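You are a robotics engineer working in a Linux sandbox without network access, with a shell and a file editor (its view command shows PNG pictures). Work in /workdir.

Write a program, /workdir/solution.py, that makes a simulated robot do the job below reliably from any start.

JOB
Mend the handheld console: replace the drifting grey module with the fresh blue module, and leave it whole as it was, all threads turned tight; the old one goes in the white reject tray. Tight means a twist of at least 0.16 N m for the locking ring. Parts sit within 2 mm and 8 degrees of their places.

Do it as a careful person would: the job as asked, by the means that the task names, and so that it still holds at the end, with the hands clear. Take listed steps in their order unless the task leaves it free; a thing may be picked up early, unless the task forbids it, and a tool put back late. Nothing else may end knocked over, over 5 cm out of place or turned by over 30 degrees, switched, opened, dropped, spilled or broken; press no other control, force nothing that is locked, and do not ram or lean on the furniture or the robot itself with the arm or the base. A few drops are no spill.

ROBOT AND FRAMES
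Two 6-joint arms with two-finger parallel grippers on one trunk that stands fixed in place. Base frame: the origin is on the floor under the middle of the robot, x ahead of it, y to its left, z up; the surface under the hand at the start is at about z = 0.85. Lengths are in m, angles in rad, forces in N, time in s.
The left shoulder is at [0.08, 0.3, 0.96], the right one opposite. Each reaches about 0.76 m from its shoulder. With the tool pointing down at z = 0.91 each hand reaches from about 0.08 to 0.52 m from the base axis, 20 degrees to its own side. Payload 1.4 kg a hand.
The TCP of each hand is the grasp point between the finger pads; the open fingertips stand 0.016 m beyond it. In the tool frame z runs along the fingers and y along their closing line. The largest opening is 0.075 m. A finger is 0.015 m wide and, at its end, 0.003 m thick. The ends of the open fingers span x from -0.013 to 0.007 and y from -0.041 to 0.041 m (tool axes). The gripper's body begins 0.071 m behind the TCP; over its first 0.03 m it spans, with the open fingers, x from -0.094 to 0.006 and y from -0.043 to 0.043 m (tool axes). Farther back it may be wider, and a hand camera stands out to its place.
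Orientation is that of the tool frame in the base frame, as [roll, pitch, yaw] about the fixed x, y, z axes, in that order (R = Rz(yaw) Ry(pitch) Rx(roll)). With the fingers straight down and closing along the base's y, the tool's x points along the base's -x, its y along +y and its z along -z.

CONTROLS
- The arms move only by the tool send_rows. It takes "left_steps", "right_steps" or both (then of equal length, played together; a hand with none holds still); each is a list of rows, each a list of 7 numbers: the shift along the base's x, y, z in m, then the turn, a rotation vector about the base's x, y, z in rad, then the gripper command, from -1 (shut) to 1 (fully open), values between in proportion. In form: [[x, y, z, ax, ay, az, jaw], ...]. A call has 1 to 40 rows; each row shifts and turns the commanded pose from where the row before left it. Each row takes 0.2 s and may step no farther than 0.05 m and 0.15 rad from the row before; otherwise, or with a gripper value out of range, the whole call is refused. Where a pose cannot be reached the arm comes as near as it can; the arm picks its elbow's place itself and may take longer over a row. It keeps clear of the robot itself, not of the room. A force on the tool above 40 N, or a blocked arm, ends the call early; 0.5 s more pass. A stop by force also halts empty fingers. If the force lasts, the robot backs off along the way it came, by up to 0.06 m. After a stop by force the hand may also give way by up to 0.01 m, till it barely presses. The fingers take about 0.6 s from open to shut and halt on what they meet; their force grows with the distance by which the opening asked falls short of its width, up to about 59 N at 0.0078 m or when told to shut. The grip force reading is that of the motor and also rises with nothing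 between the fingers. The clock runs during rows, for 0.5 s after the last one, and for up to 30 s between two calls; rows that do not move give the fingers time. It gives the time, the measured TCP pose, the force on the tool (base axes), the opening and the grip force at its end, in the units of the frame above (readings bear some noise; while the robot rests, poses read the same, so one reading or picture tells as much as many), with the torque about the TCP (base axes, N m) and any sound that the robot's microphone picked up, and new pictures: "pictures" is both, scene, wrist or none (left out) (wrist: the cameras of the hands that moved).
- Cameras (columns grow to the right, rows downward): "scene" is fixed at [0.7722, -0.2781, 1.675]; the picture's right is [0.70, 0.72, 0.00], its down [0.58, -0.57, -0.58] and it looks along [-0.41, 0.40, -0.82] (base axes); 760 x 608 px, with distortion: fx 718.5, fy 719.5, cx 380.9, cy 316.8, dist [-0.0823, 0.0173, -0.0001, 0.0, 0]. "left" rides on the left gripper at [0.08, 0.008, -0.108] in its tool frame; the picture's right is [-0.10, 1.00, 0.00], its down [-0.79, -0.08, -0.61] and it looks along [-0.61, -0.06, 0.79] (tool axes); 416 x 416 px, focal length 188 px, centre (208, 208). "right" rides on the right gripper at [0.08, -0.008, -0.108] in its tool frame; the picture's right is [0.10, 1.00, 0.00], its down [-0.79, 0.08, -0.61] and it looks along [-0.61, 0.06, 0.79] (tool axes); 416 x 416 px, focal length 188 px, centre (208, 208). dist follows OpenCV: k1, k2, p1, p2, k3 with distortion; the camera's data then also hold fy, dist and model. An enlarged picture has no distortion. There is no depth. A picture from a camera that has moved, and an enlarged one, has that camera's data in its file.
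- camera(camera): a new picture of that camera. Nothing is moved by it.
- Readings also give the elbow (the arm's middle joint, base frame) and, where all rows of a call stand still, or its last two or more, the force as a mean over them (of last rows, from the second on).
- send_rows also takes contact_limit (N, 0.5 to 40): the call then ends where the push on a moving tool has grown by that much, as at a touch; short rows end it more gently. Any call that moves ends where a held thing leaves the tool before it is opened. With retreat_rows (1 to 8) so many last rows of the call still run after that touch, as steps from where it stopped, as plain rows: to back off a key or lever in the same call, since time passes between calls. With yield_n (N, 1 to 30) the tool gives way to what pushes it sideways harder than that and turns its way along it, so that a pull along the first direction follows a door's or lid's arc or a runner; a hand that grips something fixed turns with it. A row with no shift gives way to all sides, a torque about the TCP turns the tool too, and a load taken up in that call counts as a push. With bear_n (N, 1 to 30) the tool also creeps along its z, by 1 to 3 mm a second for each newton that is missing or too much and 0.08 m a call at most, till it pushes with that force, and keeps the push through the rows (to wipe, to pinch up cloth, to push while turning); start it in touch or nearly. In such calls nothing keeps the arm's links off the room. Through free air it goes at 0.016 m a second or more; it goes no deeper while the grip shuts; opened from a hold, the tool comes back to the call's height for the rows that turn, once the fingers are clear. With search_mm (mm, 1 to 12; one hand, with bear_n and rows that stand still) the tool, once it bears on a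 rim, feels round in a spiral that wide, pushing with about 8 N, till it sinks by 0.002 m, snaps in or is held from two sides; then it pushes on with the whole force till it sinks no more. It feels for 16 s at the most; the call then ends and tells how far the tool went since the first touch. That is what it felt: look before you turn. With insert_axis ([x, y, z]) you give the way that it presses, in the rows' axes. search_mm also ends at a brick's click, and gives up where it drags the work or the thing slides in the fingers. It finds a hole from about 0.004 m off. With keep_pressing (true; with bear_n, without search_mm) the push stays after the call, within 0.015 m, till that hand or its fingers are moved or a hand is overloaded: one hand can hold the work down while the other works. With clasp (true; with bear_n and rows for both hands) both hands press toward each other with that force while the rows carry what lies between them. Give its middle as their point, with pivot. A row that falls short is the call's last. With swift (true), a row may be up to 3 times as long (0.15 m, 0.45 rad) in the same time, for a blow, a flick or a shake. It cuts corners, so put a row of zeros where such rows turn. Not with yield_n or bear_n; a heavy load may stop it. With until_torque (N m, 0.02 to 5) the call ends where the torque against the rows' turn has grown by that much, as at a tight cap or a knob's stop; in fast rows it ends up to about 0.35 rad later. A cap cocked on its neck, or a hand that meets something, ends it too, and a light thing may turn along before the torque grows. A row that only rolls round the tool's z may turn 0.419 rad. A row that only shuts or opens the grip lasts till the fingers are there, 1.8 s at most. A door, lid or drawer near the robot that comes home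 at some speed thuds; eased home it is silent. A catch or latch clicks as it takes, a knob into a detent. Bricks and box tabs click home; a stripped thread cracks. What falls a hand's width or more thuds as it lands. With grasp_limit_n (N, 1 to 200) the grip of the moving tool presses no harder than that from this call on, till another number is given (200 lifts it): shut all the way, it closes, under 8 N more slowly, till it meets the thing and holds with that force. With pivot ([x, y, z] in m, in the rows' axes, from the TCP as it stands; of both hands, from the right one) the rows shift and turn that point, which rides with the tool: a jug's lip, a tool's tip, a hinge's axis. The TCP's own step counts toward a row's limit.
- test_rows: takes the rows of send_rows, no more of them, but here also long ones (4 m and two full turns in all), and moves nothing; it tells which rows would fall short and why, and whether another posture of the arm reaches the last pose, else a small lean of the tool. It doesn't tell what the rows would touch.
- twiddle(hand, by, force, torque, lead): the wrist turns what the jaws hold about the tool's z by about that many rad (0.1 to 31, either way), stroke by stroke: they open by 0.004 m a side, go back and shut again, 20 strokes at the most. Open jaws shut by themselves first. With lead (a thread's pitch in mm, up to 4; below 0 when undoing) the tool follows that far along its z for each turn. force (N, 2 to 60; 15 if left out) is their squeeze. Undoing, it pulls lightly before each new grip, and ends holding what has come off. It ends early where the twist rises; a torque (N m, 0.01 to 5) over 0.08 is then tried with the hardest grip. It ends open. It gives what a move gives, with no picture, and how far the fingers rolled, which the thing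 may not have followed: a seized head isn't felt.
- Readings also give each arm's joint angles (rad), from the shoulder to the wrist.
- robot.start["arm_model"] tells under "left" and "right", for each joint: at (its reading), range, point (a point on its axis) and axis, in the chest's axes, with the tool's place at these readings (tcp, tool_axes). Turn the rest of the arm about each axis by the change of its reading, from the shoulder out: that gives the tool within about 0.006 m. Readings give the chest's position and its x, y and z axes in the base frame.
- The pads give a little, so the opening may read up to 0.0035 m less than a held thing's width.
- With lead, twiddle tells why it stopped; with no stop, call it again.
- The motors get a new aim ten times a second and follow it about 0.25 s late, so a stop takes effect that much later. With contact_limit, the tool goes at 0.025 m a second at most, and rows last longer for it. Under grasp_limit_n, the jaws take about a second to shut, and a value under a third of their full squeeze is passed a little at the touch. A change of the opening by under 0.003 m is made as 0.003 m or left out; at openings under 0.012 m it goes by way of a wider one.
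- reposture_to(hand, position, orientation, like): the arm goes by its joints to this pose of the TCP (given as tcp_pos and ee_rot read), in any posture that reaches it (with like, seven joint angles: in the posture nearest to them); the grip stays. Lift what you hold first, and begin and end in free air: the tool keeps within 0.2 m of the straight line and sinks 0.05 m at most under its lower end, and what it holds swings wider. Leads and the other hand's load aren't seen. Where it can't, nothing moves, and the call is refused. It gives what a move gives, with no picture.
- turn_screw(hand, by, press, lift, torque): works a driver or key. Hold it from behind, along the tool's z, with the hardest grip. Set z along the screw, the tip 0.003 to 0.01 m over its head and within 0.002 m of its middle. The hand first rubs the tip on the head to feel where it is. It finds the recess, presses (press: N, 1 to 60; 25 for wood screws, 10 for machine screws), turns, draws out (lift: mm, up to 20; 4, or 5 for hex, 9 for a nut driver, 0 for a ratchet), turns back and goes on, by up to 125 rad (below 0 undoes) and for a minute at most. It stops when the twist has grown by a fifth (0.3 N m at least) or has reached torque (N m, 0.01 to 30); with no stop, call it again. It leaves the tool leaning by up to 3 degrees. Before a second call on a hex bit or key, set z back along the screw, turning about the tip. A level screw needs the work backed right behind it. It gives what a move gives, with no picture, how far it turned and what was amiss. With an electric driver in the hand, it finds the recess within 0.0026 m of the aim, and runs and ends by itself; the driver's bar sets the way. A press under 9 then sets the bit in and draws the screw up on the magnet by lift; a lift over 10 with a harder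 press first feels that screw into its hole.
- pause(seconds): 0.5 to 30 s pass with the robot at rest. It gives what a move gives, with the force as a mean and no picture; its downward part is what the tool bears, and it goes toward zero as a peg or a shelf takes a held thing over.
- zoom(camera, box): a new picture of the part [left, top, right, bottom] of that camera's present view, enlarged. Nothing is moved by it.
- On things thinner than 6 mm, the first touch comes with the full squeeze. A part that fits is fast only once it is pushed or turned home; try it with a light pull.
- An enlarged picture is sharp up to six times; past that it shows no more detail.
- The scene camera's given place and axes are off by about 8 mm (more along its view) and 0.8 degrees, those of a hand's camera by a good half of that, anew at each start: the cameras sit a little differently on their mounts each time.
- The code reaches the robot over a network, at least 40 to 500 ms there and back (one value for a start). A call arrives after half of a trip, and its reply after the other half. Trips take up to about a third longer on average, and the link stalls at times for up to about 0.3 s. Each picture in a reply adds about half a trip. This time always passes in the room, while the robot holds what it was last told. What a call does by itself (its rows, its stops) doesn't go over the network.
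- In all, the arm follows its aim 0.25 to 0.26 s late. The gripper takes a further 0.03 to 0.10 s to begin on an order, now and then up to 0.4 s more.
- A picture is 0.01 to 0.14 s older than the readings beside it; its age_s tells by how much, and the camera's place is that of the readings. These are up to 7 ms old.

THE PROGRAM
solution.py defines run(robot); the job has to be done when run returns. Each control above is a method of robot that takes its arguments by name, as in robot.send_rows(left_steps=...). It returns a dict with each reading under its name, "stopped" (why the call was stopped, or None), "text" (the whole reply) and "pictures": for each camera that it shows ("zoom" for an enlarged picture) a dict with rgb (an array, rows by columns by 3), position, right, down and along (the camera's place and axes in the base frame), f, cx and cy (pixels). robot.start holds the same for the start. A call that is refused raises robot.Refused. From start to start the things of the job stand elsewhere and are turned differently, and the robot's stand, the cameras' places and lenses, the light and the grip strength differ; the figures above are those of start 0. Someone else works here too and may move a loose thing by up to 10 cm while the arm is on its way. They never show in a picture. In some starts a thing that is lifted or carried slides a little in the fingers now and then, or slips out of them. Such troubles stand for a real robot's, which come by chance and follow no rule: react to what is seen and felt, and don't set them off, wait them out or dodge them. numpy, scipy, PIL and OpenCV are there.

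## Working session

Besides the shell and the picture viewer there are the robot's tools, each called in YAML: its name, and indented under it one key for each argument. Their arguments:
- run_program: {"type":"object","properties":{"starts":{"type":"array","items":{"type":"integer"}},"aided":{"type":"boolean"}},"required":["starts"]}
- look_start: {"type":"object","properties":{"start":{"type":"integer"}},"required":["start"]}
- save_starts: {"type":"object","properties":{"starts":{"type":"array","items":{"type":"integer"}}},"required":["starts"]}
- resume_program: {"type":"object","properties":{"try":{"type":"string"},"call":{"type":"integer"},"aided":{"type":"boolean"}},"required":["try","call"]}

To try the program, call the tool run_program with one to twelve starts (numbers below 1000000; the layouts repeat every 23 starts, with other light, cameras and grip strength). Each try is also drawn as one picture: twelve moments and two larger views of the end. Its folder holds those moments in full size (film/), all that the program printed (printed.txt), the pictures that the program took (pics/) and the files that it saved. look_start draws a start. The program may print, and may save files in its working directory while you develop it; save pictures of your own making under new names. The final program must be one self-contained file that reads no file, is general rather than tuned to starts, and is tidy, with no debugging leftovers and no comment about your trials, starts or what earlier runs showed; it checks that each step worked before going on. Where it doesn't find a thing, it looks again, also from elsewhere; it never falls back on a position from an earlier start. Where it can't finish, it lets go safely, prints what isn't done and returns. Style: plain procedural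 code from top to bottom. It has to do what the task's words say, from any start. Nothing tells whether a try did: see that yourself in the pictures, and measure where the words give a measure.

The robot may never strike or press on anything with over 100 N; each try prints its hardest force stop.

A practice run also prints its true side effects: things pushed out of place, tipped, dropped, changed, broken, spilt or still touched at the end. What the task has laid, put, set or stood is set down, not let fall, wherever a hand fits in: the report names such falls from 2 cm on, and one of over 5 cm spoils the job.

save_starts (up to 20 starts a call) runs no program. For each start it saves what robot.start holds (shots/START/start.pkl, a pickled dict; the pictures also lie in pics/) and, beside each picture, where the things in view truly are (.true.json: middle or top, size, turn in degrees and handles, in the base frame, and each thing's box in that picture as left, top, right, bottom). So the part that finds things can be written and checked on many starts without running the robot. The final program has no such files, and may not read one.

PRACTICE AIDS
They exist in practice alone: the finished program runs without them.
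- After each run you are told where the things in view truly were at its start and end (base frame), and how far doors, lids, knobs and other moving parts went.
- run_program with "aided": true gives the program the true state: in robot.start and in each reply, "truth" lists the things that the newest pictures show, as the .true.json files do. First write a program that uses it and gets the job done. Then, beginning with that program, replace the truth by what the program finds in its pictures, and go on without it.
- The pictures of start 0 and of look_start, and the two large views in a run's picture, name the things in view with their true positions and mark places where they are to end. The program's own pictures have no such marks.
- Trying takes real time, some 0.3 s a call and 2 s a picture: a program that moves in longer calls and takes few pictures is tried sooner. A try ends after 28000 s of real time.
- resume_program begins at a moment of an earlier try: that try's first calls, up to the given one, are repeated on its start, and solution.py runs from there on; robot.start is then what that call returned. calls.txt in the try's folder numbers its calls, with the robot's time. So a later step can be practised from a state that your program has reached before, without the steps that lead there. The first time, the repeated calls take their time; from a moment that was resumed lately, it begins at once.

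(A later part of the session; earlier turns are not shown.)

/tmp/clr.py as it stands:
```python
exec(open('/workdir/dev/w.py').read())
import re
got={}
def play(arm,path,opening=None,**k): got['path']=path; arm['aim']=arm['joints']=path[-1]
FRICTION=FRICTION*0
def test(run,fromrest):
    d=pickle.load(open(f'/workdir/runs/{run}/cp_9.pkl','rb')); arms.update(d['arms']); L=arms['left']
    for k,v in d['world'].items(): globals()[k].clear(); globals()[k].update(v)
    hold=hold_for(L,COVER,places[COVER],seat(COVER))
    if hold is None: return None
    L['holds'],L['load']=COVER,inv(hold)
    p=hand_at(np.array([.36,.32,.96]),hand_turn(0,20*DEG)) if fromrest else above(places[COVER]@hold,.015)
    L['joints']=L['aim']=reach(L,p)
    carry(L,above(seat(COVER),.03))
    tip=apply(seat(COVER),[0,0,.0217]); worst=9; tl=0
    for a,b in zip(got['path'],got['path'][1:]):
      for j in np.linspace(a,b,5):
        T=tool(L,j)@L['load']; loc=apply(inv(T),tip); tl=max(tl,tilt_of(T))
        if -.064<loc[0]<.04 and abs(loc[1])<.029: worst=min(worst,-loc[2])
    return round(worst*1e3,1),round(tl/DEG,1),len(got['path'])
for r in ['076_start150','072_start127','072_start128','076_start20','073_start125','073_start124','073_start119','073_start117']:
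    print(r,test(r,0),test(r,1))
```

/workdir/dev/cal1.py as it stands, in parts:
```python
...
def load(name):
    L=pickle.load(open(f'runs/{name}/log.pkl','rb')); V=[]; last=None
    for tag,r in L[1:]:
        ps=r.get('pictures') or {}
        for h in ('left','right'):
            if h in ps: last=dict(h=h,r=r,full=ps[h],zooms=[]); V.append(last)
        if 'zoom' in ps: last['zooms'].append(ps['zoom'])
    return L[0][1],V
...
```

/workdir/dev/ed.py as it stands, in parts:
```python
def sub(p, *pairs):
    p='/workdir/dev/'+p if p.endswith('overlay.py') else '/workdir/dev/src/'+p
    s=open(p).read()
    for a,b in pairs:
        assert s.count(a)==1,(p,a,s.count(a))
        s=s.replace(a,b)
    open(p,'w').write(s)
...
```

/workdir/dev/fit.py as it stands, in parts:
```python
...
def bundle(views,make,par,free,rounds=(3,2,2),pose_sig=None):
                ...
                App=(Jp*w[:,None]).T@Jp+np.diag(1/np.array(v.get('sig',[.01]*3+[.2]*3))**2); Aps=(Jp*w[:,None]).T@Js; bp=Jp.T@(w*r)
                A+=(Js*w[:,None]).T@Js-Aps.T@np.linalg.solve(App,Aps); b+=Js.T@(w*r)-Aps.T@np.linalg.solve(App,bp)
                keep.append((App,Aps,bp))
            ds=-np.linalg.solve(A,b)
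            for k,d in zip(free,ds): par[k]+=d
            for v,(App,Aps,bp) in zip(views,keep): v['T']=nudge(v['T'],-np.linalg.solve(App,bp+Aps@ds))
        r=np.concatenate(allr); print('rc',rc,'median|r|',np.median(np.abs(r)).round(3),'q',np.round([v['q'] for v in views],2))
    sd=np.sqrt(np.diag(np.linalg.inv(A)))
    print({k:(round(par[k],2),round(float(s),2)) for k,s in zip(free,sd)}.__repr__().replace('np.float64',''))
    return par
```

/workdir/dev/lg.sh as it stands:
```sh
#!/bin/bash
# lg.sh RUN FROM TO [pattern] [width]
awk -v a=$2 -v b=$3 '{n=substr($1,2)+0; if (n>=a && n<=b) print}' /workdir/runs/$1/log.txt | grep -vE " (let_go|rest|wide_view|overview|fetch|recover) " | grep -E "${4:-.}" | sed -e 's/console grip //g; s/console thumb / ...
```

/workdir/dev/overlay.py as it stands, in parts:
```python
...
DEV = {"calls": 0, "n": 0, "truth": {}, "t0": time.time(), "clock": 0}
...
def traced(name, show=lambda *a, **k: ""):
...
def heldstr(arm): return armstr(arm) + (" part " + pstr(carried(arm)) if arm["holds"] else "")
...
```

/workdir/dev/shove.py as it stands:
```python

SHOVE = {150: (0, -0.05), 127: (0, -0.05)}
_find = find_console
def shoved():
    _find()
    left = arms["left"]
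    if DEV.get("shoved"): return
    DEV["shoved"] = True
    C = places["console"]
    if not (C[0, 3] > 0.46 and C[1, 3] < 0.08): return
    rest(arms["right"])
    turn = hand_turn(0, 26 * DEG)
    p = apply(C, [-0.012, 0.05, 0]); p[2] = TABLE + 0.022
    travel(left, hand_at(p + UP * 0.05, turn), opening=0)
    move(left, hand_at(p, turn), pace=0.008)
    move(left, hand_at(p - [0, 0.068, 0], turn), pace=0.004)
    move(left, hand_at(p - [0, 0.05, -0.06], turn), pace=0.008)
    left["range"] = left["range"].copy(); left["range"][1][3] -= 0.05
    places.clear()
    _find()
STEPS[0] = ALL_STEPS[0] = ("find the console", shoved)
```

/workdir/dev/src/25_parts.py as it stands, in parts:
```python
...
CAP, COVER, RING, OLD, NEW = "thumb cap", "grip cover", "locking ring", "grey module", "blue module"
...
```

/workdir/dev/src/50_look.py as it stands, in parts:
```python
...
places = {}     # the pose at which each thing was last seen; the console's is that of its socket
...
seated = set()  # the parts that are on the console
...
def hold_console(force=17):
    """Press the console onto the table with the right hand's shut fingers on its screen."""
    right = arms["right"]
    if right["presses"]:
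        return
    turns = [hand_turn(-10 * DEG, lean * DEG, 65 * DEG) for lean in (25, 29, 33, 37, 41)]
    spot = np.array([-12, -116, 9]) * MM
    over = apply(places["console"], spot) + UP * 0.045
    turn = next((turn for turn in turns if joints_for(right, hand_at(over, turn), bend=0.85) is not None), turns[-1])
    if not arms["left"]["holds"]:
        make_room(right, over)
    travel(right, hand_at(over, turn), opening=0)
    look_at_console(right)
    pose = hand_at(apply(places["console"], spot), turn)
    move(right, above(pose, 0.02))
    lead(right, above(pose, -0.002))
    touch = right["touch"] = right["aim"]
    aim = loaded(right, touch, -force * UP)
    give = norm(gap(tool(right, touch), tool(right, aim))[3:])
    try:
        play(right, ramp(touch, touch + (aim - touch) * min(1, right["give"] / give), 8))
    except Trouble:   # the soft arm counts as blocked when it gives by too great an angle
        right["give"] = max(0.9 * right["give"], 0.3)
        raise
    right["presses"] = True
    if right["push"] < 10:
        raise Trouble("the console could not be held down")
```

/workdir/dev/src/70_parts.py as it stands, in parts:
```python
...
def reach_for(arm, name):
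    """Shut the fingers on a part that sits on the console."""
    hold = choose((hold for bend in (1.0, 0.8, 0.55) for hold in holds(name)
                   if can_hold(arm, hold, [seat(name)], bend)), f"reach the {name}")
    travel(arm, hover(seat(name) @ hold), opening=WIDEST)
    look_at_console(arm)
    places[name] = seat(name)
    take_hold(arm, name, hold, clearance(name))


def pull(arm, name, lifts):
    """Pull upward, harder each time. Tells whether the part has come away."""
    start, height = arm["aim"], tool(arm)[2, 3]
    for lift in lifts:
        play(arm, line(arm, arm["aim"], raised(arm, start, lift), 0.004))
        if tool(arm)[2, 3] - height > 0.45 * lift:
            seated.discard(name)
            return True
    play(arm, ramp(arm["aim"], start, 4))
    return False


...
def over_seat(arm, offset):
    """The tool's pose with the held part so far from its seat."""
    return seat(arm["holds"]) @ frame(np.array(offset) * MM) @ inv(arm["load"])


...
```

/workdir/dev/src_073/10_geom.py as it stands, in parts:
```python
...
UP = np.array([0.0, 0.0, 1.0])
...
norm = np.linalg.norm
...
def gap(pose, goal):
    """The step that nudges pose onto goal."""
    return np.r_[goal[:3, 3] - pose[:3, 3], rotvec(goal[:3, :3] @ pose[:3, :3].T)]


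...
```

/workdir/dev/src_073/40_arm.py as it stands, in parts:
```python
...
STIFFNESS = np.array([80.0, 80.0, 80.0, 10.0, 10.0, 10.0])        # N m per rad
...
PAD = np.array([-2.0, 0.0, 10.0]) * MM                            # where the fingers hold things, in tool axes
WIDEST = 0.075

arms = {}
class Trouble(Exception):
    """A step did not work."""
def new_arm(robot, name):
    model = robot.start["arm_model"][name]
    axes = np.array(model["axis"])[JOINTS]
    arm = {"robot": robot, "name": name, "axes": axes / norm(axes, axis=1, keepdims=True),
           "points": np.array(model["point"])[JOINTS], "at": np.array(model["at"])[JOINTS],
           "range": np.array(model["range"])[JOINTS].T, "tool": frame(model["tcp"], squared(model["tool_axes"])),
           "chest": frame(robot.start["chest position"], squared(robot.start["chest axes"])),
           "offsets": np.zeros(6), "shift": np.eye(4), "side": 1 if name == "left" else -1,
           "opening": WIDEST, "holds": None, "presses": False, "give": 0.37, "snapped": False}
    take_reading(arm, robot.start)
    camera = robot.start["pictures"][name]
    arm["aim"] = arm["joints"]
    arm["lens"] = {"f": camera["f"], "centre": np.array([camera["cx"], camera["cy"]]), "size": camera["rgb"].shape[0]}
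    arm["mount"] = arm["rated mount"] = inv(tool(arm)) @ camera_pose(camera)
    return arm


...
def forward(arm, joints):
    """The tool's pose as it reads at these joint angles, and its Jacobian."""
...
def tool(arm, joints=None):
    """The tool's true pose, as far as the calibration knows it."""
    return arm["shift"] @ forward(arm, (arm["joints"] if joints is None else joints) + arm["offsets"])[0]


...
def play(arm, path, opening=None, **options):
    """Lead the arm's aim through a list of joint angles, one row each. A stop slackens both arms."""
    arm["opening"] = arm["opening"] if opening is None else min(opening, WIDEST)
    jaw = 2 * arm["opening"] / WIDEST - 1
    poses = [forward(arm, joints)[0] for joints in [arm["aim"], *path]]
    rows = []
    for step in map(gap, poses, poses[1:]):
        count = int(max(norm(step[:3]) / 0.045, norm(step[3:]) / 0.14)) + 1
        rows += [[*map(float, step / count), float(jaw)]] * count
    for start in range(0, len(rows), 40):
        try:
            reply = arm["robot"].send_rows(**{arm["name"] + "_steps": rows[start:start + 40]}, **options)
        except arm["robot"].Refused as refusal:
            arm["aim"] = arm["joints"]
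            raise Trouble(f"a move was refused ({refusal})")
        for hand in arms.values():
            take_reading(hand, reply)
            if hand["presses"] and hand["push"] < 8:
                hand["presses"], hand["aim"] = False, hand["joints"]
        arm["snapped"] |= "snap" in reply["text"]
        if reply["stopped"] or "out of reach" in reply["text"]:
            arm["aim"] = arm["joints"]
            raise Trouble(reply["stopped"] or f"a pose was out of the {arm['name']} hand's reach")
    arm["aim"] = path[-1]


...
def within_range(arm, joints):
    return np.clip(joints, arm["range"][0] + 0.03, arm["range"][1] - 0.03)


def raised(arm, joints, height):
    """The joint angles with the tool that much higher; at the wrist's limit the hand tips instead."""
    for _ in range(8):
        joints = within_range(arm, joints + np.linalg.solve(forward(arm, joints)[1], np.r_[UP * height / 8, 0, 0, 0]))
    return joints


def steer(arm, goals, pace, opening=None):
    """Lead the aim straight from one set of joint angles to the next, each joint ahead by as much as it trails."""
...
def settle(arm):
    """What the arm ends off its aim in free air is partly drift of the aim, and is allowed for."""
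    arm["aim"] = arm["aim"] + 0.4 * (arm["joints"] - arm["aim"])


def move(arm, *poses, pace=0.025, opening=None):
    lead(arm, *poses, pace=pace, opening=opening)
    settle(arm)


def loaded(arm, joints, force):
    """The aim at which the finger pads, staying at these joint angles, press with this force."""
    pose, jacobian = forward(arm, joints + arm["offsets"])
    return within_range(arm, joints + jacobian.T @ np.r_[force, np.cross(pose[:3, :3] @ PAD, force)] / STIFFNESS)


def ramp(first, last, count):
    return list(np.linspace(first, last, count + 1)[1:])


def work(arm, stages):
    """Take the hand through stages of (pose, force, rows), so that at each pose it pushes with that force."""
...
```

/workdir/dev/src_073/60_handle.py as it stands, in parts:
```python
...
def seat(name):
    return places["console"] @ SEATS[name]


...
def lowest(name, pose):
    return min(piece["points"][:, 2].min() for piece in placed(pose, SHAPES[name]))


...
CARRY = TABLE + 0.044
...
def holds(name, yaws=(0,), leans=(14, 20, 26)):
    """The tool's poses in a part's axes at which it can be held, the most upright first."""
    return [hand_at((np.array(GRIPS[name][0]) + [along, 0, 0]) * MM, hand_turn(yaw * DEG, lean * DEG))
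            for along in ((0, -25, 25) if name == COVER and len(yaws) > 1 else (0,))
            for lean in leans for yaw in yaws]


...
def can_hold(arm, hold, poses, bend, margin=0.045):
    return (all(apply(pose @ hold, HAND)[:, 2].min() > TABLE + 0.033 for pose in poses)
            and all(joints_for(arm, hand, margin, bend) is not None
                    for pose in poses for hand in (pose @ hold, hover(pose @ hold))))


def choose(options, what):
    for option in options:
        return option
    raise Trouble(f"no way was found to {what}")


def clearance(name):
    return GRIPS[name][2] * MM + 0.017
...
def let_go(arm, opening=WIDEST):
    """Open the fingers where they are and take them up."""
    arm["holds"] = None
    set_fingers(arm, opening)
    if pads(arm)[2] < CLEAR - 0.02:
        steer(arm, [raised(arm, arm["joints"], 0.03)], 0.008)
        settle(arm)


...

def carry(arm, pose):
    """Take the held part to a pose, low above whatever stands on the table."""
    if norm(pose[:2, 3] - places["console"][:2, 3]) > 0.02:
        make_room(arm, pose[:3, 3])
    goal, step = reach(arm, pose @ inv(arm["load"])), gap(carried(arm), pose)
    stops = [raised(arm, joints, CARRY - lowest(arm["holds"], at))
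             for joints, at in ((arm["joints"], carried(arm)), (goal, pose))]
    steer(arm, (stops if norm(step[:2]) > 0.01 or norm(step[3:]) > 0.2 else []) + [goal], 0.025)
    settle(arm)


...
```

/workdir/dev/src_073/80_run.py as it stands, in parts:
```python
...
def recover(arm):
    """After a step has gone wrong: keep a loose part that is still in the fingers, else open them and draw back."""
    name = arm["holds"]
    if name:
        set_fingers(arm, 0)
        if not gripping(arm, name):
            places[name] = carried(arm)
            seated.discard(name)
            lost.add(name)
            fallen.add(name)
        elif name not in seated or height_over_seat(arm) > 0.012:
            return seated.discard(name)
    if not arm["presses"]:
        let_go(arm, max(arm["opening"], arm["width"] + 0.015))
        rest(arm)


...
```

```bash
cd /workdir; python3 - <<'E'
import sys; sys.path.insert(0,'/workdir/dev')
from ed import *
sub('40_arm.py',
('''WIDEST = 0.075
''','''GIVE = {"left": 0.46, "right": 0.37}                              # rad by which a pressing hand may lag unblocked
WIDEST = 0.075
'''),
('''"presses": False, "give": 0.37, "snapped": False}''','''"presses": False, "give": GIVE[name], "snapped": False, "adrift": False}'''),
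('''                hand["presses"], hand["aim"] = False, hand["joints"]
''','''                hand.update(presses=False, aim=hand["joints"], adrift=True)
'''),
('''        if reply["stopped"] or "out of reach" in reply["text"]:
            arm["aim"] = arm["joints"]
''','''        if reply["stopped"] or "out of reach" in reply["text"]:
            arm.update(aim=arm["joints"], adrift=True)
'''),
('''    """What the arm ends off its aim in free air is partly drift of the aim, and is allowed for."""
    arm["aim"] = arm["aim"] + 0.4 * (arm["joints"] - arm["aim"])
''','''    """What the arm ends off its aim in free air is drift of the aim: some of it, or after a stop nearly all."""
    arm["aim"] = arm["aim"] + (0.9 if arm["adrift"] else 0.4) * (arm["joints"] - arm["aim"])
    arm["adrift"] = False


def rise(arm, height):
    steer(arm, [raised(arm, arm["joints"], height)], 0.008)
    settle(arm)
'''),
('''    """The aim at which the finger pads, staying at these joint angles, press with this force."""
    pose, jacobian = forward(arm, joints + arm["offsets"])
    return within_range(arm, joints + jacobian.T @ np.r_[force, np.cross(pose[:3, :3] @ PAD, force)] / STIFFNESS)
''','''    """The aim at which the finger pads, staying at these joint angles, press with this force, or else as hard as
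    the soft arm can without counting as blocked."""
    pose, jacobian = forward(arm, joints + arm["offsets"])
    bend = jacobian.T @ np.r_[force, np.cross(pose[:3, :3] @ PAD, force)] / STIFFNESS
    return within_range(arm, joints + bend / max(1, norm(jacobian[3:] @ bend) / arm["give"]))
'''))
sub('50_look.py',
('''    touch = right["touch"] = right["aim"]
    aim = loaded(right, touch, -force * UP)
    give = norm(gap(tool(right, touch), tool(right, aim))[3:])
    try:
        play(right, ramp(touch, touch + (aim - touch) * min(1, right["give"] / give), 8))
    except Trouble:   # the soft arm counts as blocked when it gives by too great an angle
''','''    right["touch"] = right["aim"]
    try:
        play(right, ramp(right["touch"], loaded(right, right["touch"], -force * UP), 8))
    except Trouble:
'''))
sub('60_handle.py',
('''        steer(arm, [raised(arm, arm["joints"], 0.03)], 0.008)
        settle(arm)
''','''        rise(arm, 0.03)
'''),
('''def carry(arm, pose):
    """Take the held part to a pose, low above whatever stands on the table."""
''','''def headroom(name, pose):
    """How far a part has to go up from this pose to be carried: low over the table, and higher over the stick."""
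    return CARRY + 0.007 * (norm(pose[:2, 3] - places["console"][:2, 3]) < 0.03) - lowest(name, pose)


def carry(arm, pose):
    """Take the held part to a pose."""
'''),
('''    stops = [raised(arm, joints, CARRY - lowest(arm["holds"], at))
''','''    stops = [raised(arm, joints, headroom(arm["holds"], at))
'''),
('''def choose(options, what):
    for option in options:
        return option
    raise Trouble(f"no way was found to {what}")


''',''))
sub('70_parts.py',
('''    hold = choose((hold for bend in (1.0, 0.8, 0.55) for hold in holds(name)
                   if can_hold(arm, hold, [seat(name)], bend)), f"reach the {name}")
''','''    hold = next((hold for bend in (1.0, 0.8, 0.55) for hold in holds(name)
                 if can_hold(arm, hold, [seat(name)], bend)), None)
    if hold is None:
        raise Trouble(f"the {name} is out of reach")
'''))
sub('80_run.py',
('''            return seated.discard(name)
''','''            seated.discard(name)
            if arm["adrift"]:
                rise(arm, 0.025)
            return
'''))
E
grep -n "rise\b" dev/src/*.py | cut -c1-170
cat > /tmp/g2.py <<'E'
exec(open('/workdir/dev/w.py').read())
for run in ['076_start150','072_start128','070_start117','073_start123','073_start142','076_start20']:
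    d=pickle.load(open(f'/workdir/runs/{run}/cp_2.pkl','rb')); R=d['arms']['right']; t=R['touch']
    for f in (17,23):
        R['give']=9; aim=loaded(R,t,-f*UP); g=norm(gap(tool(R,t),tool(R,aim))[3:]); R['give']=.37
        a2=loaded(R,t,-f*UP); print(run,f,round(g,3),round(norm(gap(tool(R,t),tool(R,a2))[3:]),3),round(norm(gap(tool(R,t),tool(R,a2))[:3]),3),(a2-t).round(2))
E
python3 /tmp/g2.py; sed -i "s/arms.update(d\['arms'\]); L=arms\['left'\]/arms.update(d['arms']); L=arms['left']; L['adrift']=False/" /tmp/clr.py; python3 /tmp/clr.py | sed 's/np.float64//g'
```

```text
dev/src/40_arm.py:202:def rise(arm, height):
dev/src/60_handle.py:320:        rise(arm, 0.03)
dev/src/60_handle.py:400:def ways_to_tilt(name, start, sites, tilts, rise):
dev/src/60_handle.py:402:    fingers take it higher than usual by rise."""
dev/src/60_handle.py:405:    options = [(arm, shifted(hold, start[2, :3] * rise)) for arm in arms.values()
dev/src/60_handle.py:422:    for rise in (0, 0.003, 0.006):
dev/src/60_handle.py:423:        yield from ways_to_tilt(name, start, sites, steady, rise)
dev/src/60_handle.py:424:        for way in ways_to_tilt(name, start, sites, between if tilt_of(start) > 1 else [], rise):
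dev/src/60_handle.py:425:            if any(ways_to_tilt(name, way[2], sites, steady, rise)):
dev/src/70_parts.py:38:def swing(arm, first, last, pace, rise=0.0):
dev/src/70_parts.py:41:    path = [reach(arm, above(about_socket(arm, angle), rise)) for angle in angles]
dev/src/80_run.py:16:                rise(arm, 0.025)
076_start150 17 0.238 0.238 0.076 [ 0.    0.09  0.06  0.06  0.12 -0.03]
076_start150 23 0.323 0.323 0.102 [ 0.    0.12  0.08  0.08  0.17 -0.04]
072_start128 17 0.316 0.316 0.105 [ 0.    0.11  0.07  0.12  0.12 -0.03]
072_start128 23 0.428 0.372 0.123 [ 0.    0.13  0.08  0.14  0.14 -0.04]
070_start117 17 0.273 0.273 0.089 [ 0.    0.1   0.06  0.09  0.11 -0.03]
070_start117 23 0.37 0.37 0.119 [ 0.    0.14  0.09  0.12  0.16 -0.04]
073_start123 17 0.312 0.312 0.102 [ 0.    0.11  0.07  0.12  0.1  -0.03]
073_start123 23 0.423 0.372 0.12 [ 0.    0.13  0.08  0.15  0.12 -0.03]
073_start142 17 0.336 0.336 0.111 [ 0.    0.11  0.07  0.14  0.11 -0.03]
073_start142 23 0.455 0.372 0.122 [ 0.    0.12  0.08  0.15  0.12 -0.04]
076_start20 17 0.276 0.276 0.085 [ 0.    0.09  0.06  0.1   0.11 -0.03]
076_start20 23 0.374 0.372 0.113 [ 0.    0.12  0.09  0.14  0.15 -0.04]
076_start150 ((8.3), (4.0), 23) ((8.3), (8.6), 24)
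072_start127 ((8.3), (3.5), 23) ((8.3), (4.4), 22)
072_start128 ((8.3), (3.3), 23) ((8.3), (6.0), 20)
076_start20 ((8.3), (3.2), 23) ((8.3), (6.0), 20)
073_start125 ((8.3), (3.3), 24) ((8.3), (6.0), 20)
073_start124 ((8.3), (3.2), 24) ((8.3), (6.0), 22)
073_start119 ((8.3), (3.6), 24) ((8.3), (6.0), 18)
073_start117 ((8.3), (3.4), 23) ((8.3), (6.0), 22)
```

```bash
cd /workdir; sed -i 's/^def rise(arm, height):/def draw_up(arm, height):/' dev/src/40_arm.py; sed -i 's/^        rise(arm, 0.03)/        draw_up(arm, 0.03)/' dev/src/60_handle.py; sed -i 's/                rise(arm, 0.025)/                draw_up(arm, 0.025)/' dev/src/80_run.py
cat >> dev/overlay.py <<'E'
traced("draw_up", lambda o, arm, h: heldstr(arm))
E
cat dev/shove.py > dev/shove2.py; cat >> dev/shove2.py <<'E'
_slide = slide_in
def slide_in(arm):
    name = arm["holds"]
    if name in (COVER, NEW) and name not in DEV:
        DEV[name] = True
        move(arm, over_seat(arm, [3, 3, 10]), pace=0.008)
        give, arm["give"] = arm["give"], 9
        try:
            work(arm, [(over_seat(arm, [3, 3, 3]), 0 * UP, 5)])
            for f in (25, 34, 42, 50): work(arm, [(over_seat(arm, [3, 3, 3]), -f * UP, 8)])
        finally:
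            arm["give"] = give
    _slide(arm)
E
dev/build.sh dev/shove2.py
```

```text
1863 solution.py
```

run_program:
  starts: [150,127,66,142]
  aided: true

```text
start 150: the program ran to its end; ended at 951 s after 498 calls; force stops 0; side effects: none; picture: runs/077_start150/film.png
truly, at the start (base frame, m): fresh blue module middle [0.379, 0.081, 0.861], turned -171.0 degrees; console grip cover middle [0.47, 0.061, 0.874], turned -90.0 degrees; console thumb cap middle [0.482, 0.061, 0.887], turned -90.0 degrees; white reject tray top [0.46, -0.235, 0.854], turned -90.0 degrees; white reject tray middle [0.46, -0.235, 0.853], turned -90.0 degrees; spares tray middle [0.46, 0.175, 0.853], turned -90.0 degrees; board brush middle [0.645, -0.25, 0.867], turned -10.0 degrees; handheld console middle [0.47, -0.03, 0.873], turned -90.0 degrees; sponge middle [0.65, 0.12, 0.866]; flux-stained main board middle [0.663, -0.1, 0.854], turned -90.0 degrees; board tray middle [0.705, -0.1, 0.856], turned -90.0 degrees; scrap tray middle [0.77, 0.2, 0.867], turned -90.0 degrees; unsoldered main board middle [0.751, -0.1, 0.854], turned -90.0 degrees; new joystick module middle [0.746, 0.072, 0.863], turned -90.0 degrees; new thumb cap middle [0.792, 0.11, 0.861], turned -90.0 degrees; parts tray middle [0.77, 0.07, 0.861], turned -90.0 degrees
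truly, at the end (base frame, m): fresh blue module middle [0.476, 0.018, 0.875], turned -87.0 degrees; locking ring middle [0.476, 0.019, 0.872], turned -128.0 degrees; console grip cover middle [0.464, 0.019, 0.874], turned -88.0 degrees; console thumb cap middle [0.476, 0.019, 0.887], turned -90.0 degrees; drifting grey module middle [0.46, -0.239, 0.865], turned -90.0 degrees; white reject tray top [0.46, -0.237, 0.854], turned -90.0 degrees; white reject tray middle [0.46, -0.237, 0.853], turned -90.0 degrees; spares tray middle [0.46, 0.175, 0.853], turned -90.0 degrees; handheld console middle [0.468, -0.072, 0.873], turned -87.0 degrees; repair ticket middle [0.637, 0.4, 0.85], turned -90.0 degrees; board brush middle [0.645, -0.25, 0.867], turned -10.0 degrees; rubber stamp middle [0.665, 0.285, 0.889], turned -90.0 degrees; sponge middle [0.65, 0.12, 0.866]; flux-stained main board middle [0.663, -0.1, 0.854], turned -90.0 degrees; ink pad middle [0.75, 0.395, 0.858], turned -90.0 degrees; board tray middle [0.705, -0.1, 0.856], turned -90.0 degrees
truly, parts that move: flux remover spray trigger turns from 0 (shut) to 20 (open) degrees: -0 at the start, -0 to -0 on the way, -0 at the end
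clock 951 calls 498 cpu 58 ['stopped in row 9 (left hand): the arm was blocked; the commanded pose is now the measured one@220', 'stopped in row 9 (left hand): the arm was blocked (hand on something outside); the commanded pose is now the measured one@371', 'the grip cover did not go into its place@442']

start 127: the program ran to its end; ended at 740 s after 399 calls; force stops 0; side effects: none; picture: runs/077_start127/film.png
truly, at the start (base frame, m): fresh blue module middle [0.379, 0.081, 0.861], turned -171.0 degrees; console grip cover middle [0.47, 0.061, 0.874], turned -90.0 degrees; console thumb cap middle [0.482, 0.061, 0.887], turned -90.0 degrees; white reject tray top [0.46, -0.235, 0.854], turned -90.0 degrees; white reject tray middle [0.46, -0.235, 0.853], turned -90.0 degrees; spares tray middle [0.46, 0.175, 0.853], turned -90.0 degrees; board brush middle [0.645, -0.25, 0.867], turned -10.0 degrees; handheld console middle [0.47, -0.03, 0.873], turned -90.0 degrees; rubber stamp middle [0.665, 0.285, 0.889], turned -90.0 degrees; sponge middle [0.65, 0.12, 0.866]; flux-stained main board middle [0.663, -0.1, 0.854], turned -90.0 degrees; board tray middle [0.705, -0.1, 0.856], turned -90.0 degrees; scrap tray middle [0.77, 0.2, 0.867], turned -90.0 degrees; unsoldered main board middle [0.751, -0.1, 0.854], turned -90.0 degrees; new joystick module middle [0.746, 0.072, 0.863], turned -90.0 degrees; new thumb cap middle [0.792, 0.11, 0.861], turned -90.0 degrees
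truly, at the end (base frame, m): fresh blue module middle [0.478, 0.018, 0.875], turned -88.0 degrees; locking ring middle [0.478, 0.019, 0.872], turned -32.0 degrees; console grip cover middle [0.466, 0.018, 0.874], turned -88.0 degrees; console thumb cap middle [0.478, 0.019, 0.887], turned -88.0 degrees; drifting grey module middle [0.461, -0.239, 0.865], turned -90.0 degrees; white reject tray top [0.46, -0.239, 0.854], turned -89.0 degrees; white reject tray middle [0.46, -0.239, 0.853], turned -89.0 degrees; spares tray middle [0.46, 0.175, 0.853], turned -90.0 degrees; handheld console middle [0.47, -0.073, 0.873], turned -88.0 degrees; board brush middle [0.645, -0.25, 0.867], turned -10.0 degrees; repair ticket middle [0.637, 0.4, 0.85], turned -90.0 degrees; rubber stamp middle [0.665, 0.285, 0.889], turned -90.0 degrees; sponge middle [0.65, 0.12, 0.866]; flux-stained main board middle [0.663, -0.1, 0.854], turned -90.0 degrees; ink pad middle [0.75, 0.395, 0.858], turned -90.0 degrees; board tray middle [0.705, -0.1, 0.856], turned -90.0 degrees
clock 740 calls 399 cpu 54 ['stopped in row 9 (left hand): the arm was blocked; the commanded pose is now the measured one@215', 'stopped in row 1 (left hand): the arm was blocked; the commanded pose is now the measured one@354']

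start 66: the program ran to its end; ended at 1445 s after 717 calls; force stops 1, the hardest at 40 N; side effects: handheld was pushed out of place; handheld is still touched; handheld cover is still touched; handheld cover does not stay where it was left; handheld new does not stay where it was left; handheld ring does not stay where it was left; picture: runs/077_start66/film.png
truly, at the start (base frame, m): fresh blue module middle [0.522, 0.098, 0.861], turned -120.0 degrees; console grip cover middle [0.42, 0.111, 0.874], turned -90.0 degrees; console thumb cap middle [0.432, 0.111, 0.887], turned -90.0 degrees; white reject tray top [0.41, -0.185, 0.854], turned -90.0 degrees; spares tray middle [0.41, 0.225, 0.853], turned -90.0 degrees; white reject tray middle [0.41, -0.185, 0.853], turned -90.0 degrees; board brush middle [0.595, -0.2, 0.867], turned -10.0 degrees; rubber stamp middle [0.615, 0.335, 0.889], turned -90.0 degrees; sponge middle [0.6, 0.17, 0.866]; repair ticket middle [0.587, 0.45, 0.85], turned -90.0 degrees; handheld console middle [0.42, 0.02, 0.873], turned -90.0 degrees; flux-stained main board middle [0.613, -0.05, 0.854], turned -90.0 degrees; scrap tray middle [0.72, 0.25, 0.867], turned -90.0 degrees; new joystick module middle [0.696, 0.16, 0.863], turned -90.0 degrees; new joystick module middle [0.696, 0.122, 0.863], turned -90.0 degrees; board tray middle [0.655, -0.05, 0.856], turned -90.0 degrees
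truly, at the end (base frame, m): fresh blue module middle [0.469, 0.415, 0.893], turned -90.0 degrees; locking ring middle [0.469, 0.416, 0.89], turned -131.0 degrees; console grip cover middle [0.457, 0.416, 0.892], turned -90.0 degrees; console thumb cap middle [0.487, 0.327, 0.859], turned -79.0 degrees; drifting grey module middle [0.411, -0.184, 0.865], turned -90.0 degrees; white reject tray top [0.41, -0.185, 0.854], turned -90.0 degrees; handheld console middle [0.458, 0.325, 0.889], turned -90.0 degrees; repair ticket middle [0.587, 0.45, 0.85], turned -90.0 degrees; rubber stamp middle [0.615, 0.335, 0.889], turned -90.0 degrees; white reject tray middle [0.41, -0.185, 0.853], turned -90.0 degrees; spares tray middle [0.41, 0.225, 0.853], turned -90.0 degrees; ink pad middle [0.7, 0.445, 0.858], turned -90.0 degrees; board brush middle [0.595, -0.2, 0.867], turned -10.0 degrees; sponge middle [0.6, 0.17, 0.866]; scrap tray middle [0.72, 0.25, 0.867], turned -90.0 degrees; bench scale tare button middle [0.784, 0.355, 0.869], slid to -0.0 (shut 0.0, open 0.002)
truly, parts that move: bench scale tare button slides from 0 (shut) to 2 (open) mm: -0 at the start, -0 to -0 on the way, -0 at the end
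Stopped because the console was not where it had been. Not done: put on the grip cover; put on the thumb cap; see that the grey module is still in the reject tray
The left hand is not clear, because something was in the way of the grip cover.
clock 1445 calls 717 cpu 77 ['stopped in row 8 (left hand): the arm was blocked; the commanded pose is now the measured one@174', 'the locking ring was not where it should be@196', 'stopped in row 9 (right hand): the force on the tool passed its limit at 40 N (the readings are from after the stop); the commanded pose is now the measured one@214', 'stopped in row 9 (left hand): the arm was blocked; the commanded pose is now the measured one@356', 'the console was not where it had been@392', 'the console was not where it had been@425', 'the console was not where it had been@457', 'the console was not where it had been@491', 'the console was not where it had been@524', 'the console was not where it had been@557', 'the console was not where it had been@591', 'the console was not where it had been@624', 'the console was not where it had been@657', 'something was in the way of the grip cover@661', 'something was in the way of the grip cover@668', 'something was in the way of the grip cover@674', 'something was in the way of the grip cover@680', 'something was in the way of the grip cover@686', 'something was in the way of the grip cover@692', 'something was in the way of the grip cover@698', 'something was in the way of the grip cover@704', 'something was in the way of the grip cover@710', 'something was in the way of the grip cover@716']

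start 142: the program ran to its end; ended at 1364 s after 685 calls; force stops 0; side effects: handheld was pushed out of place; handheld is still touched; handheld cover is still touched; picture: runs/077_start142/film.png
truly, at the start (base frame, m): fresh blue module middle [0.559, 0.213, 0.861], turned 93.0 degrees; console grip cover middle [0.47, 0.211, 0.874], turned -90.0 degrees; console thumb cap middle [0.482, 0.211, 0.887], turned -90.0 degrees; white reject tray top [0.46, -0.085, 0.854], turned -90.0 degrees; spares tray middle [0.46, 0.325, 0.853], turned -90.0 degrees; handheld console middle [0.47, 0.12, 0.873], turned -90.0 degrees; white reject tray middle [0.46, -0.085, 0.853], turned -90.0 degrees; sponge middle [0.65, 0.27, 0.866]; rubber stamp middle [0.665, 0.435, 0.889], turned -90.0 degrees; board brush middle [0.645, -0.1, 0.867], turned -10.0 degrees; repair ticket middle [0.637, 0.55, 0.85], turned -90.0 degrees; new joystick module middle [0.746, 0.26, 0.863], turned -90.0 degrees; new joystick module middle [0.746, 0.222, 0.863], turned -90.0 degrees; flux-stained main board middle [0.663, 0.05, 0.854], turned -90.0 degrees; new joystick module middle [0.746, 0.184, 0.863], turned -90.0 degrees; scrap tray middle [0.77, 0.35, 0.867], turned -90.0 degrees
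truly, at the end (base frame, m): fresh blue module middle [0.526, 0.514, 0.879], turned -91.0 degrees; locking ring middle [0.526, 0.514, 0.876], turned -37.0 degrees; console grip cover middle [0.507, 0.514, 0.884], turned -90.0 degrees; console thumb cap middle [0.502, 0.41, 0.859], turned -80.0 degrees; drifting grey module middle [0.461, -0.084, 0.865], turned -90.0 degrees; white reject tray top [0.46, -0.085, 0.854], turned -90.0 degrees; handheld console middle [0.513, 0.424, 0.89], turned -90.0 degrees; repair ticket middle [0.637, 0.55, 0.85], turned -90.0 degrees; rubber stamp middle [0.665, 0.435, 0.889], turned -90.0 degrees; spares tray middle [0.46, 0.325, 0.853], turned -90.0 degrees; ink pad middle [0.75, 0.545, 0.858], turned -90.0 degrees; white reject tray middle [0.46, -0.085, 0.853], turned -90.0 degrees; sponge middle [0.65, 0.27, 0.866]; scrap tray middle [0.77, 0.35, 0.867], turned -90.0 degrees; worn joystick module middle [0.773, 0.333, 0.863], turned -50.0 degrees; bench scale tare button middle [0.834, 0.455, 0.869], slid to -0.0 (shut 0.0, open 0.002)
truly, parts that move: tweezers leg turns from 0 (shut) to 4 (open) degrees: -0 at the start, -0 to -0 on the way, -0 at the end; bench scale tare button slides from 0 (shut) to 2 (open) mm: -0 at the start, -0 to -0 on the way, -0 at the end
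Stopped because the console was not where it had been. Not done: put on the grip cover; put on the thumb cap; see that the grey module is still in the reject tray
The left hand is not clear, because something was in the way of the grip cover.
clock 1364 calls 685 cpu 83 ['stopped in row 9 (left hand): the arm was blocked; the commanded pose is now the measured one@198', 'stopped in row 8 (left hand): the arm was blocked; the commanded pose is now the measured one@337', 'the console was not where it had been@371', 'the console was not where it had been@402', 'the console was not where it had been@434', 'the console was not where it had been@466', 'the console was not where it had been@498', 'the console was not where it had been@529', 'the console was not where it had been@561', 'the console was not where it had been@593', 'the console was not where it had been@625', 'something was in the way of the grip cover@629', 'something was in the way of the grip cover@636', 'something was in the way of the grip cover@642', 'something was in the way of the grip cover@648', 'something was in the way of the grip cover@654', 'something was in the way of the grip cover@660', 'something was in the way of the grip cover@666', 'something was in the way of the grip cover@672', 'something was in the way of the grip cover@678', 'something was in the way of the grip cover@684']
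```

```bash
cd /workdir; echo 66; dev/lg.sh 077_start66 352 368 . 210; awk '$1>=352 && $1<=362' runs/077_start66/forces.txt | cut -c1-150; echo 142; dev/lg.sh 077_start142 333 345 . 210;  awk '$1>=333 && $1<=343' runs/077_start142/forces.txt | cut -c1-150
```

```text
66
[352 674] move l pads [417.4 109.5 888.7] w 53.0 F -0.8 err (-0.9 -0.4 -0.9 | 0.1 0.2 -0.1)
[354 678] >> None heard: snap
[356 684] >> stopped in row 9 (left hand): the arm was blocked; the commanded pose is now the measured one stopped in row 9 (left hand): the arm was blocked; the commanded pose is now the measured one
[356 684] !! TROUBLE in step: stopped in row 9 (left hand): the arm was blocked; the commanded pose is now the measured one | blue module [428, 108, 875] y-89.0 t0(old); cover [414, 110, 903] y-88.0 t1(old); ca
[358 687] draw_up l pads [410.5 114.1 886. ] w 53.0 F -4.5 part (421.9 114.1 871.7 | 2.3 1.7 1.5)
[360 690] draw_up r pads [416. -3.3 905.6] w 15.0 F -1.0
[361 695] travel r pads [ 359.4 -319.6 960.4] w 15.0 F -1.9 err (-0.6 0.4 0.4 | -0.2 0.0 0.5)
[362 696] carry l pads [406.1 116.4 901.9] w 53.0 F -4.1 part (417.2 116.5 887.4 | 3.0 2.9 1.2) err (-10.1 10.4 -8.3 | 2.9 2.9 -0.0)
[363 700] travel r pads [419.3 -9.8 919.2] w 0.0 F 1.3 err (1.8 0.3 -0.5 | 0.0 -0.2 0.1)
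[364 700] fit#62 RIGHT_GRIP q=0.08 (432.9 -77.5 865.9 | 0.1 -0.0 1.5) d(2.1 -1.6 0.2 | 0.1 -0.0 0.4)
[364 700] rec#63 RIGHT_GRIP q=0.20 (432.7 -67.4 866.4 | 0.2 -0.3 -3.3) d(1.9 8.5 0.7 | 0.1 -0.3 3.6)
[365 706] travel r pads [ 357.9 -319.8 960.1] w 0.0 F -0.7 err (-2.1 0.2 0.1 | -0.2 0.3 0.3)
[366 710] travel l pads [354.1 322.3 961.4] w 53.0 F -5.7 err (-5.6 2.2 1.5 | 0.9 2.0 -0.4)
[367 713] travel r pads [406.3 -93.3 984.3] w 75.0 F -0.2 err (0.8 -1.2 -0.6 | -0.3 0.3 -0.3)
[368 713] wide_view
352 673.5 l 4 l F[0.4, -1.4, -0.8] T[0.03, 0.03, -0.04] w53.0 g50 r F[-0.4, -0.6, 17.3] T[0.05, 0.23, 0.02] w0.0 g39
353 675.5 l 6 l F[-1.5, 0.5, -0.7] T[0.01, 0.01, 0.02] w53.0 g50 r F[-0.4, -1.4, 17.1] T[0.07, 0.21, 0.04] w0.0 g39
354 678.0 l 9 l F[-1.3, -0.1, 21.4] T[0.13, -0.49, 0.03] w53.0 g50 r F[-0.8, -0.4, 16.1] T[0.02, 0.19, 0.03] w0.0 g39
355 680.7 l 9 l F[1.2, -2.0, 30.2] T[0.03, -0.72, 0.04] w53.0 g50 r F[-1.1, -0.2, 16.5] T[0.06, 0.21, 0.05] w0.0 g38
356 683.7 l 9 l F[0.3, -0.5, 2.1] T[0.07, 0.11, 0.04] w53.0 g50 r F[0.1, -0.9, 1.5] T[0.1, -0.01, 0.01] w0.0 g39
357 684.8 l 2 l F[-0.1, 0.8, 2.5] T[0.03, 0.09, 0.02] w53.0 g50 r F[-0.1, -1.9, 0.1] T[0.07, -0.01, -0.03] w0.0 g39
358 686.6 l 5 l F[-0.9, -0.3, -4.5] T[0.17, -0.03, 0.05] w53.0 g50 r F[0.1, 0.1, 1.2] T[0.1, 0.02, -0.02] w0.0 g38
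359 688.0 r 2 l F[-4.2, 2.4, -4.7] T[0.07, -0.15, -0.03] w53.0 g50 r F[0.5, 0.4, 3.0] T[0.07, 0.05, 0.04] w14.7 g0
360 689.9 r 6 l F[-3.6, 2.0, -4.4] T[0.11, -0.11, -0.03] w53.0 g50 r F[1.6, 0.3, -1.0] T[0.03, 0.01, -0.02] w15.0 g0
361 694.7 r 20 l F[-2.1, 2.8, -4.6] T[0.08, -0.04, 0.07] w53.0 g50 r F[-2.4, -0.6, -1.9] T[0.02, -0.03, 0.01] w15.0 g0
362 696.3 l 4 l F[0.8, 0.0, -4.1] T[0.43, 0.1, -0.01] w53.0 g50 r F[-1.8, -0.5, 0.0] T[-0.02, -0.04, -0.01] w15.0 g0
142
[334 649] >> None heard: snap
[337 656] >> stopped in row 8 (left hand): the arm was blocked; the commanded pose is now the measured one stopped in row 8 (left hand): the arm was blocked; the commanded pose is now the measured one
[337 656] !! TROUBLE in step: stopped in row 8 (left hand): the arm was blocked; the commanded pose is now the measured one | blue module [481, 208, 875] y-90.0 t0(old); cover [468, 211, 906] y-90.0 t0(old); ca
[339 659] draw_up l pads [467.5 212.2 884.4] w 53.0 F -5.7 part (477.1 211.9 869.3 | 1.6 2.0 -0.2)
[341 663] draw_up r pads [470.9 96.7 910. ] w 15.0 F 2.3
[342 668] travel r pads [ 357.2 -321. 950.4] w 15.0 F -2.7 err (-2.7 -0.8 -9.6 | -0.9 0.6 -0.4)
[343 670] carry l pads [463.6 213.6 900.4] w 53.0 F -3.7 part (472.9 213.3 885.1 | 2.0 3.0 -0.4) err (-8.9 7.7 -10.8 | 2.0 3.0 -0.0)
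[344 675] travel r pads [469.2 88.7 915.7] w 0.0 F -0.1 err (0.4 -0.9 -4.1 | -0.6 0.1 -0.0)
[345 675] fit#58 RIGHT_GRIP q=0.05 (479.5 24.6 865.6 | -0.0 -0.0 -0.3) d(-0.8 1.0 -0.2 | -0.0 -0.0 0.2)
[345 675] rec#59 RIGHT_GRIP q=0.22 (482.5 30.1 866.6 | -0.2 -0.2 -1.6) d(2.2 6.4 0.8 | -0.2 -0.2 6.8)
333 646.6 l 6 l F[-3.5, 0.7, -1.6] T[0.02, -0.05, 0.02] w53.0 g55 r F[-0.4, -0.2, 15.0] T[0.03, 0.15, 0.06] w0.0 g42
334 649.2 l 9 l F[-2.7, -0.7, 17.8] T[0.1, -0.4, 0.01] w53.0 g55 r F[-0.1, 0.6, 13.5] T[-0.02, 0.19, 0.04] w0.0 g42
335 651.7 l 9 l F[-1.8, -0.6, 25.0] T[0.19, -0.32, 0.03] w53.0 g55 r F[-0.4, 0.3, 15.1] T[0.03, 0.22, 0.08] w0.0 g42
336 654.2 l 9 l F[1.6, -0.8, 32.4] T[0.25, 0.04, 0.0] w53.0 g56 r F[0.3, 0.4, 14.2] T[-0.02, 0.2, 0.05] w0.0 g42
337 656.5 l 9 l F[0.7, -0.4, 3.8] T[0.25, 0.24, 0.01] w53.0 g55 r F[-2.5, -1.4, 0.2] T[0.09, -0.01, -0.01] w0.0 g42
338 657.6 l 2 l F[0.0, -0.3, 4.5] T[0.24, 0.22, 0.05] w53.0 g55 r F[-1.3, -1.7, 0.7] T[0.1, -0.02, 0.06] w0.0 g42
339 659.3 l 5 l F[-6.0, 0.9, -5.7] T[0.09, -0.26, 0.07] w53.0 g56 r F[-2.6, -0.8, 0.7] T[0.05, 0.02, -0.03] w0.0 g42
340 660.7 r 2 l F[-3.3, -0.1, -4.2] T[0.19, -0.26, 0.07] w53.0 g55 r F[-1.3, -0.5, 1.2] T[0.09, 0.04, 0.02] w15.0 g0
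341 662.6 r 6 l F[-2.8, -0.5, -3.2] T[0.14, -0.14, 0.1] w53.0 g55 r F[5.0, 2.8, 2.3] T[-0.04, 0.09, -0.04] w15.0 g0
342 668.2 r 24 l F[-2.7, 0.9, -4.1] T[0.13, -0.19, 0.1] w53.0 g55 r F[-3.9, -0.3, -2.7] T[0.0, -0.04, 0.06] w15.0 g0
343 670.0 l 5 l F[5.1, -1.5, -3.7] T[0.43, 0.0, 0.02] w53.0 g54 r F[-1.9, 0.4, -0.5] T[-0.04, -0.01, 0.01] w15.0 g0
```

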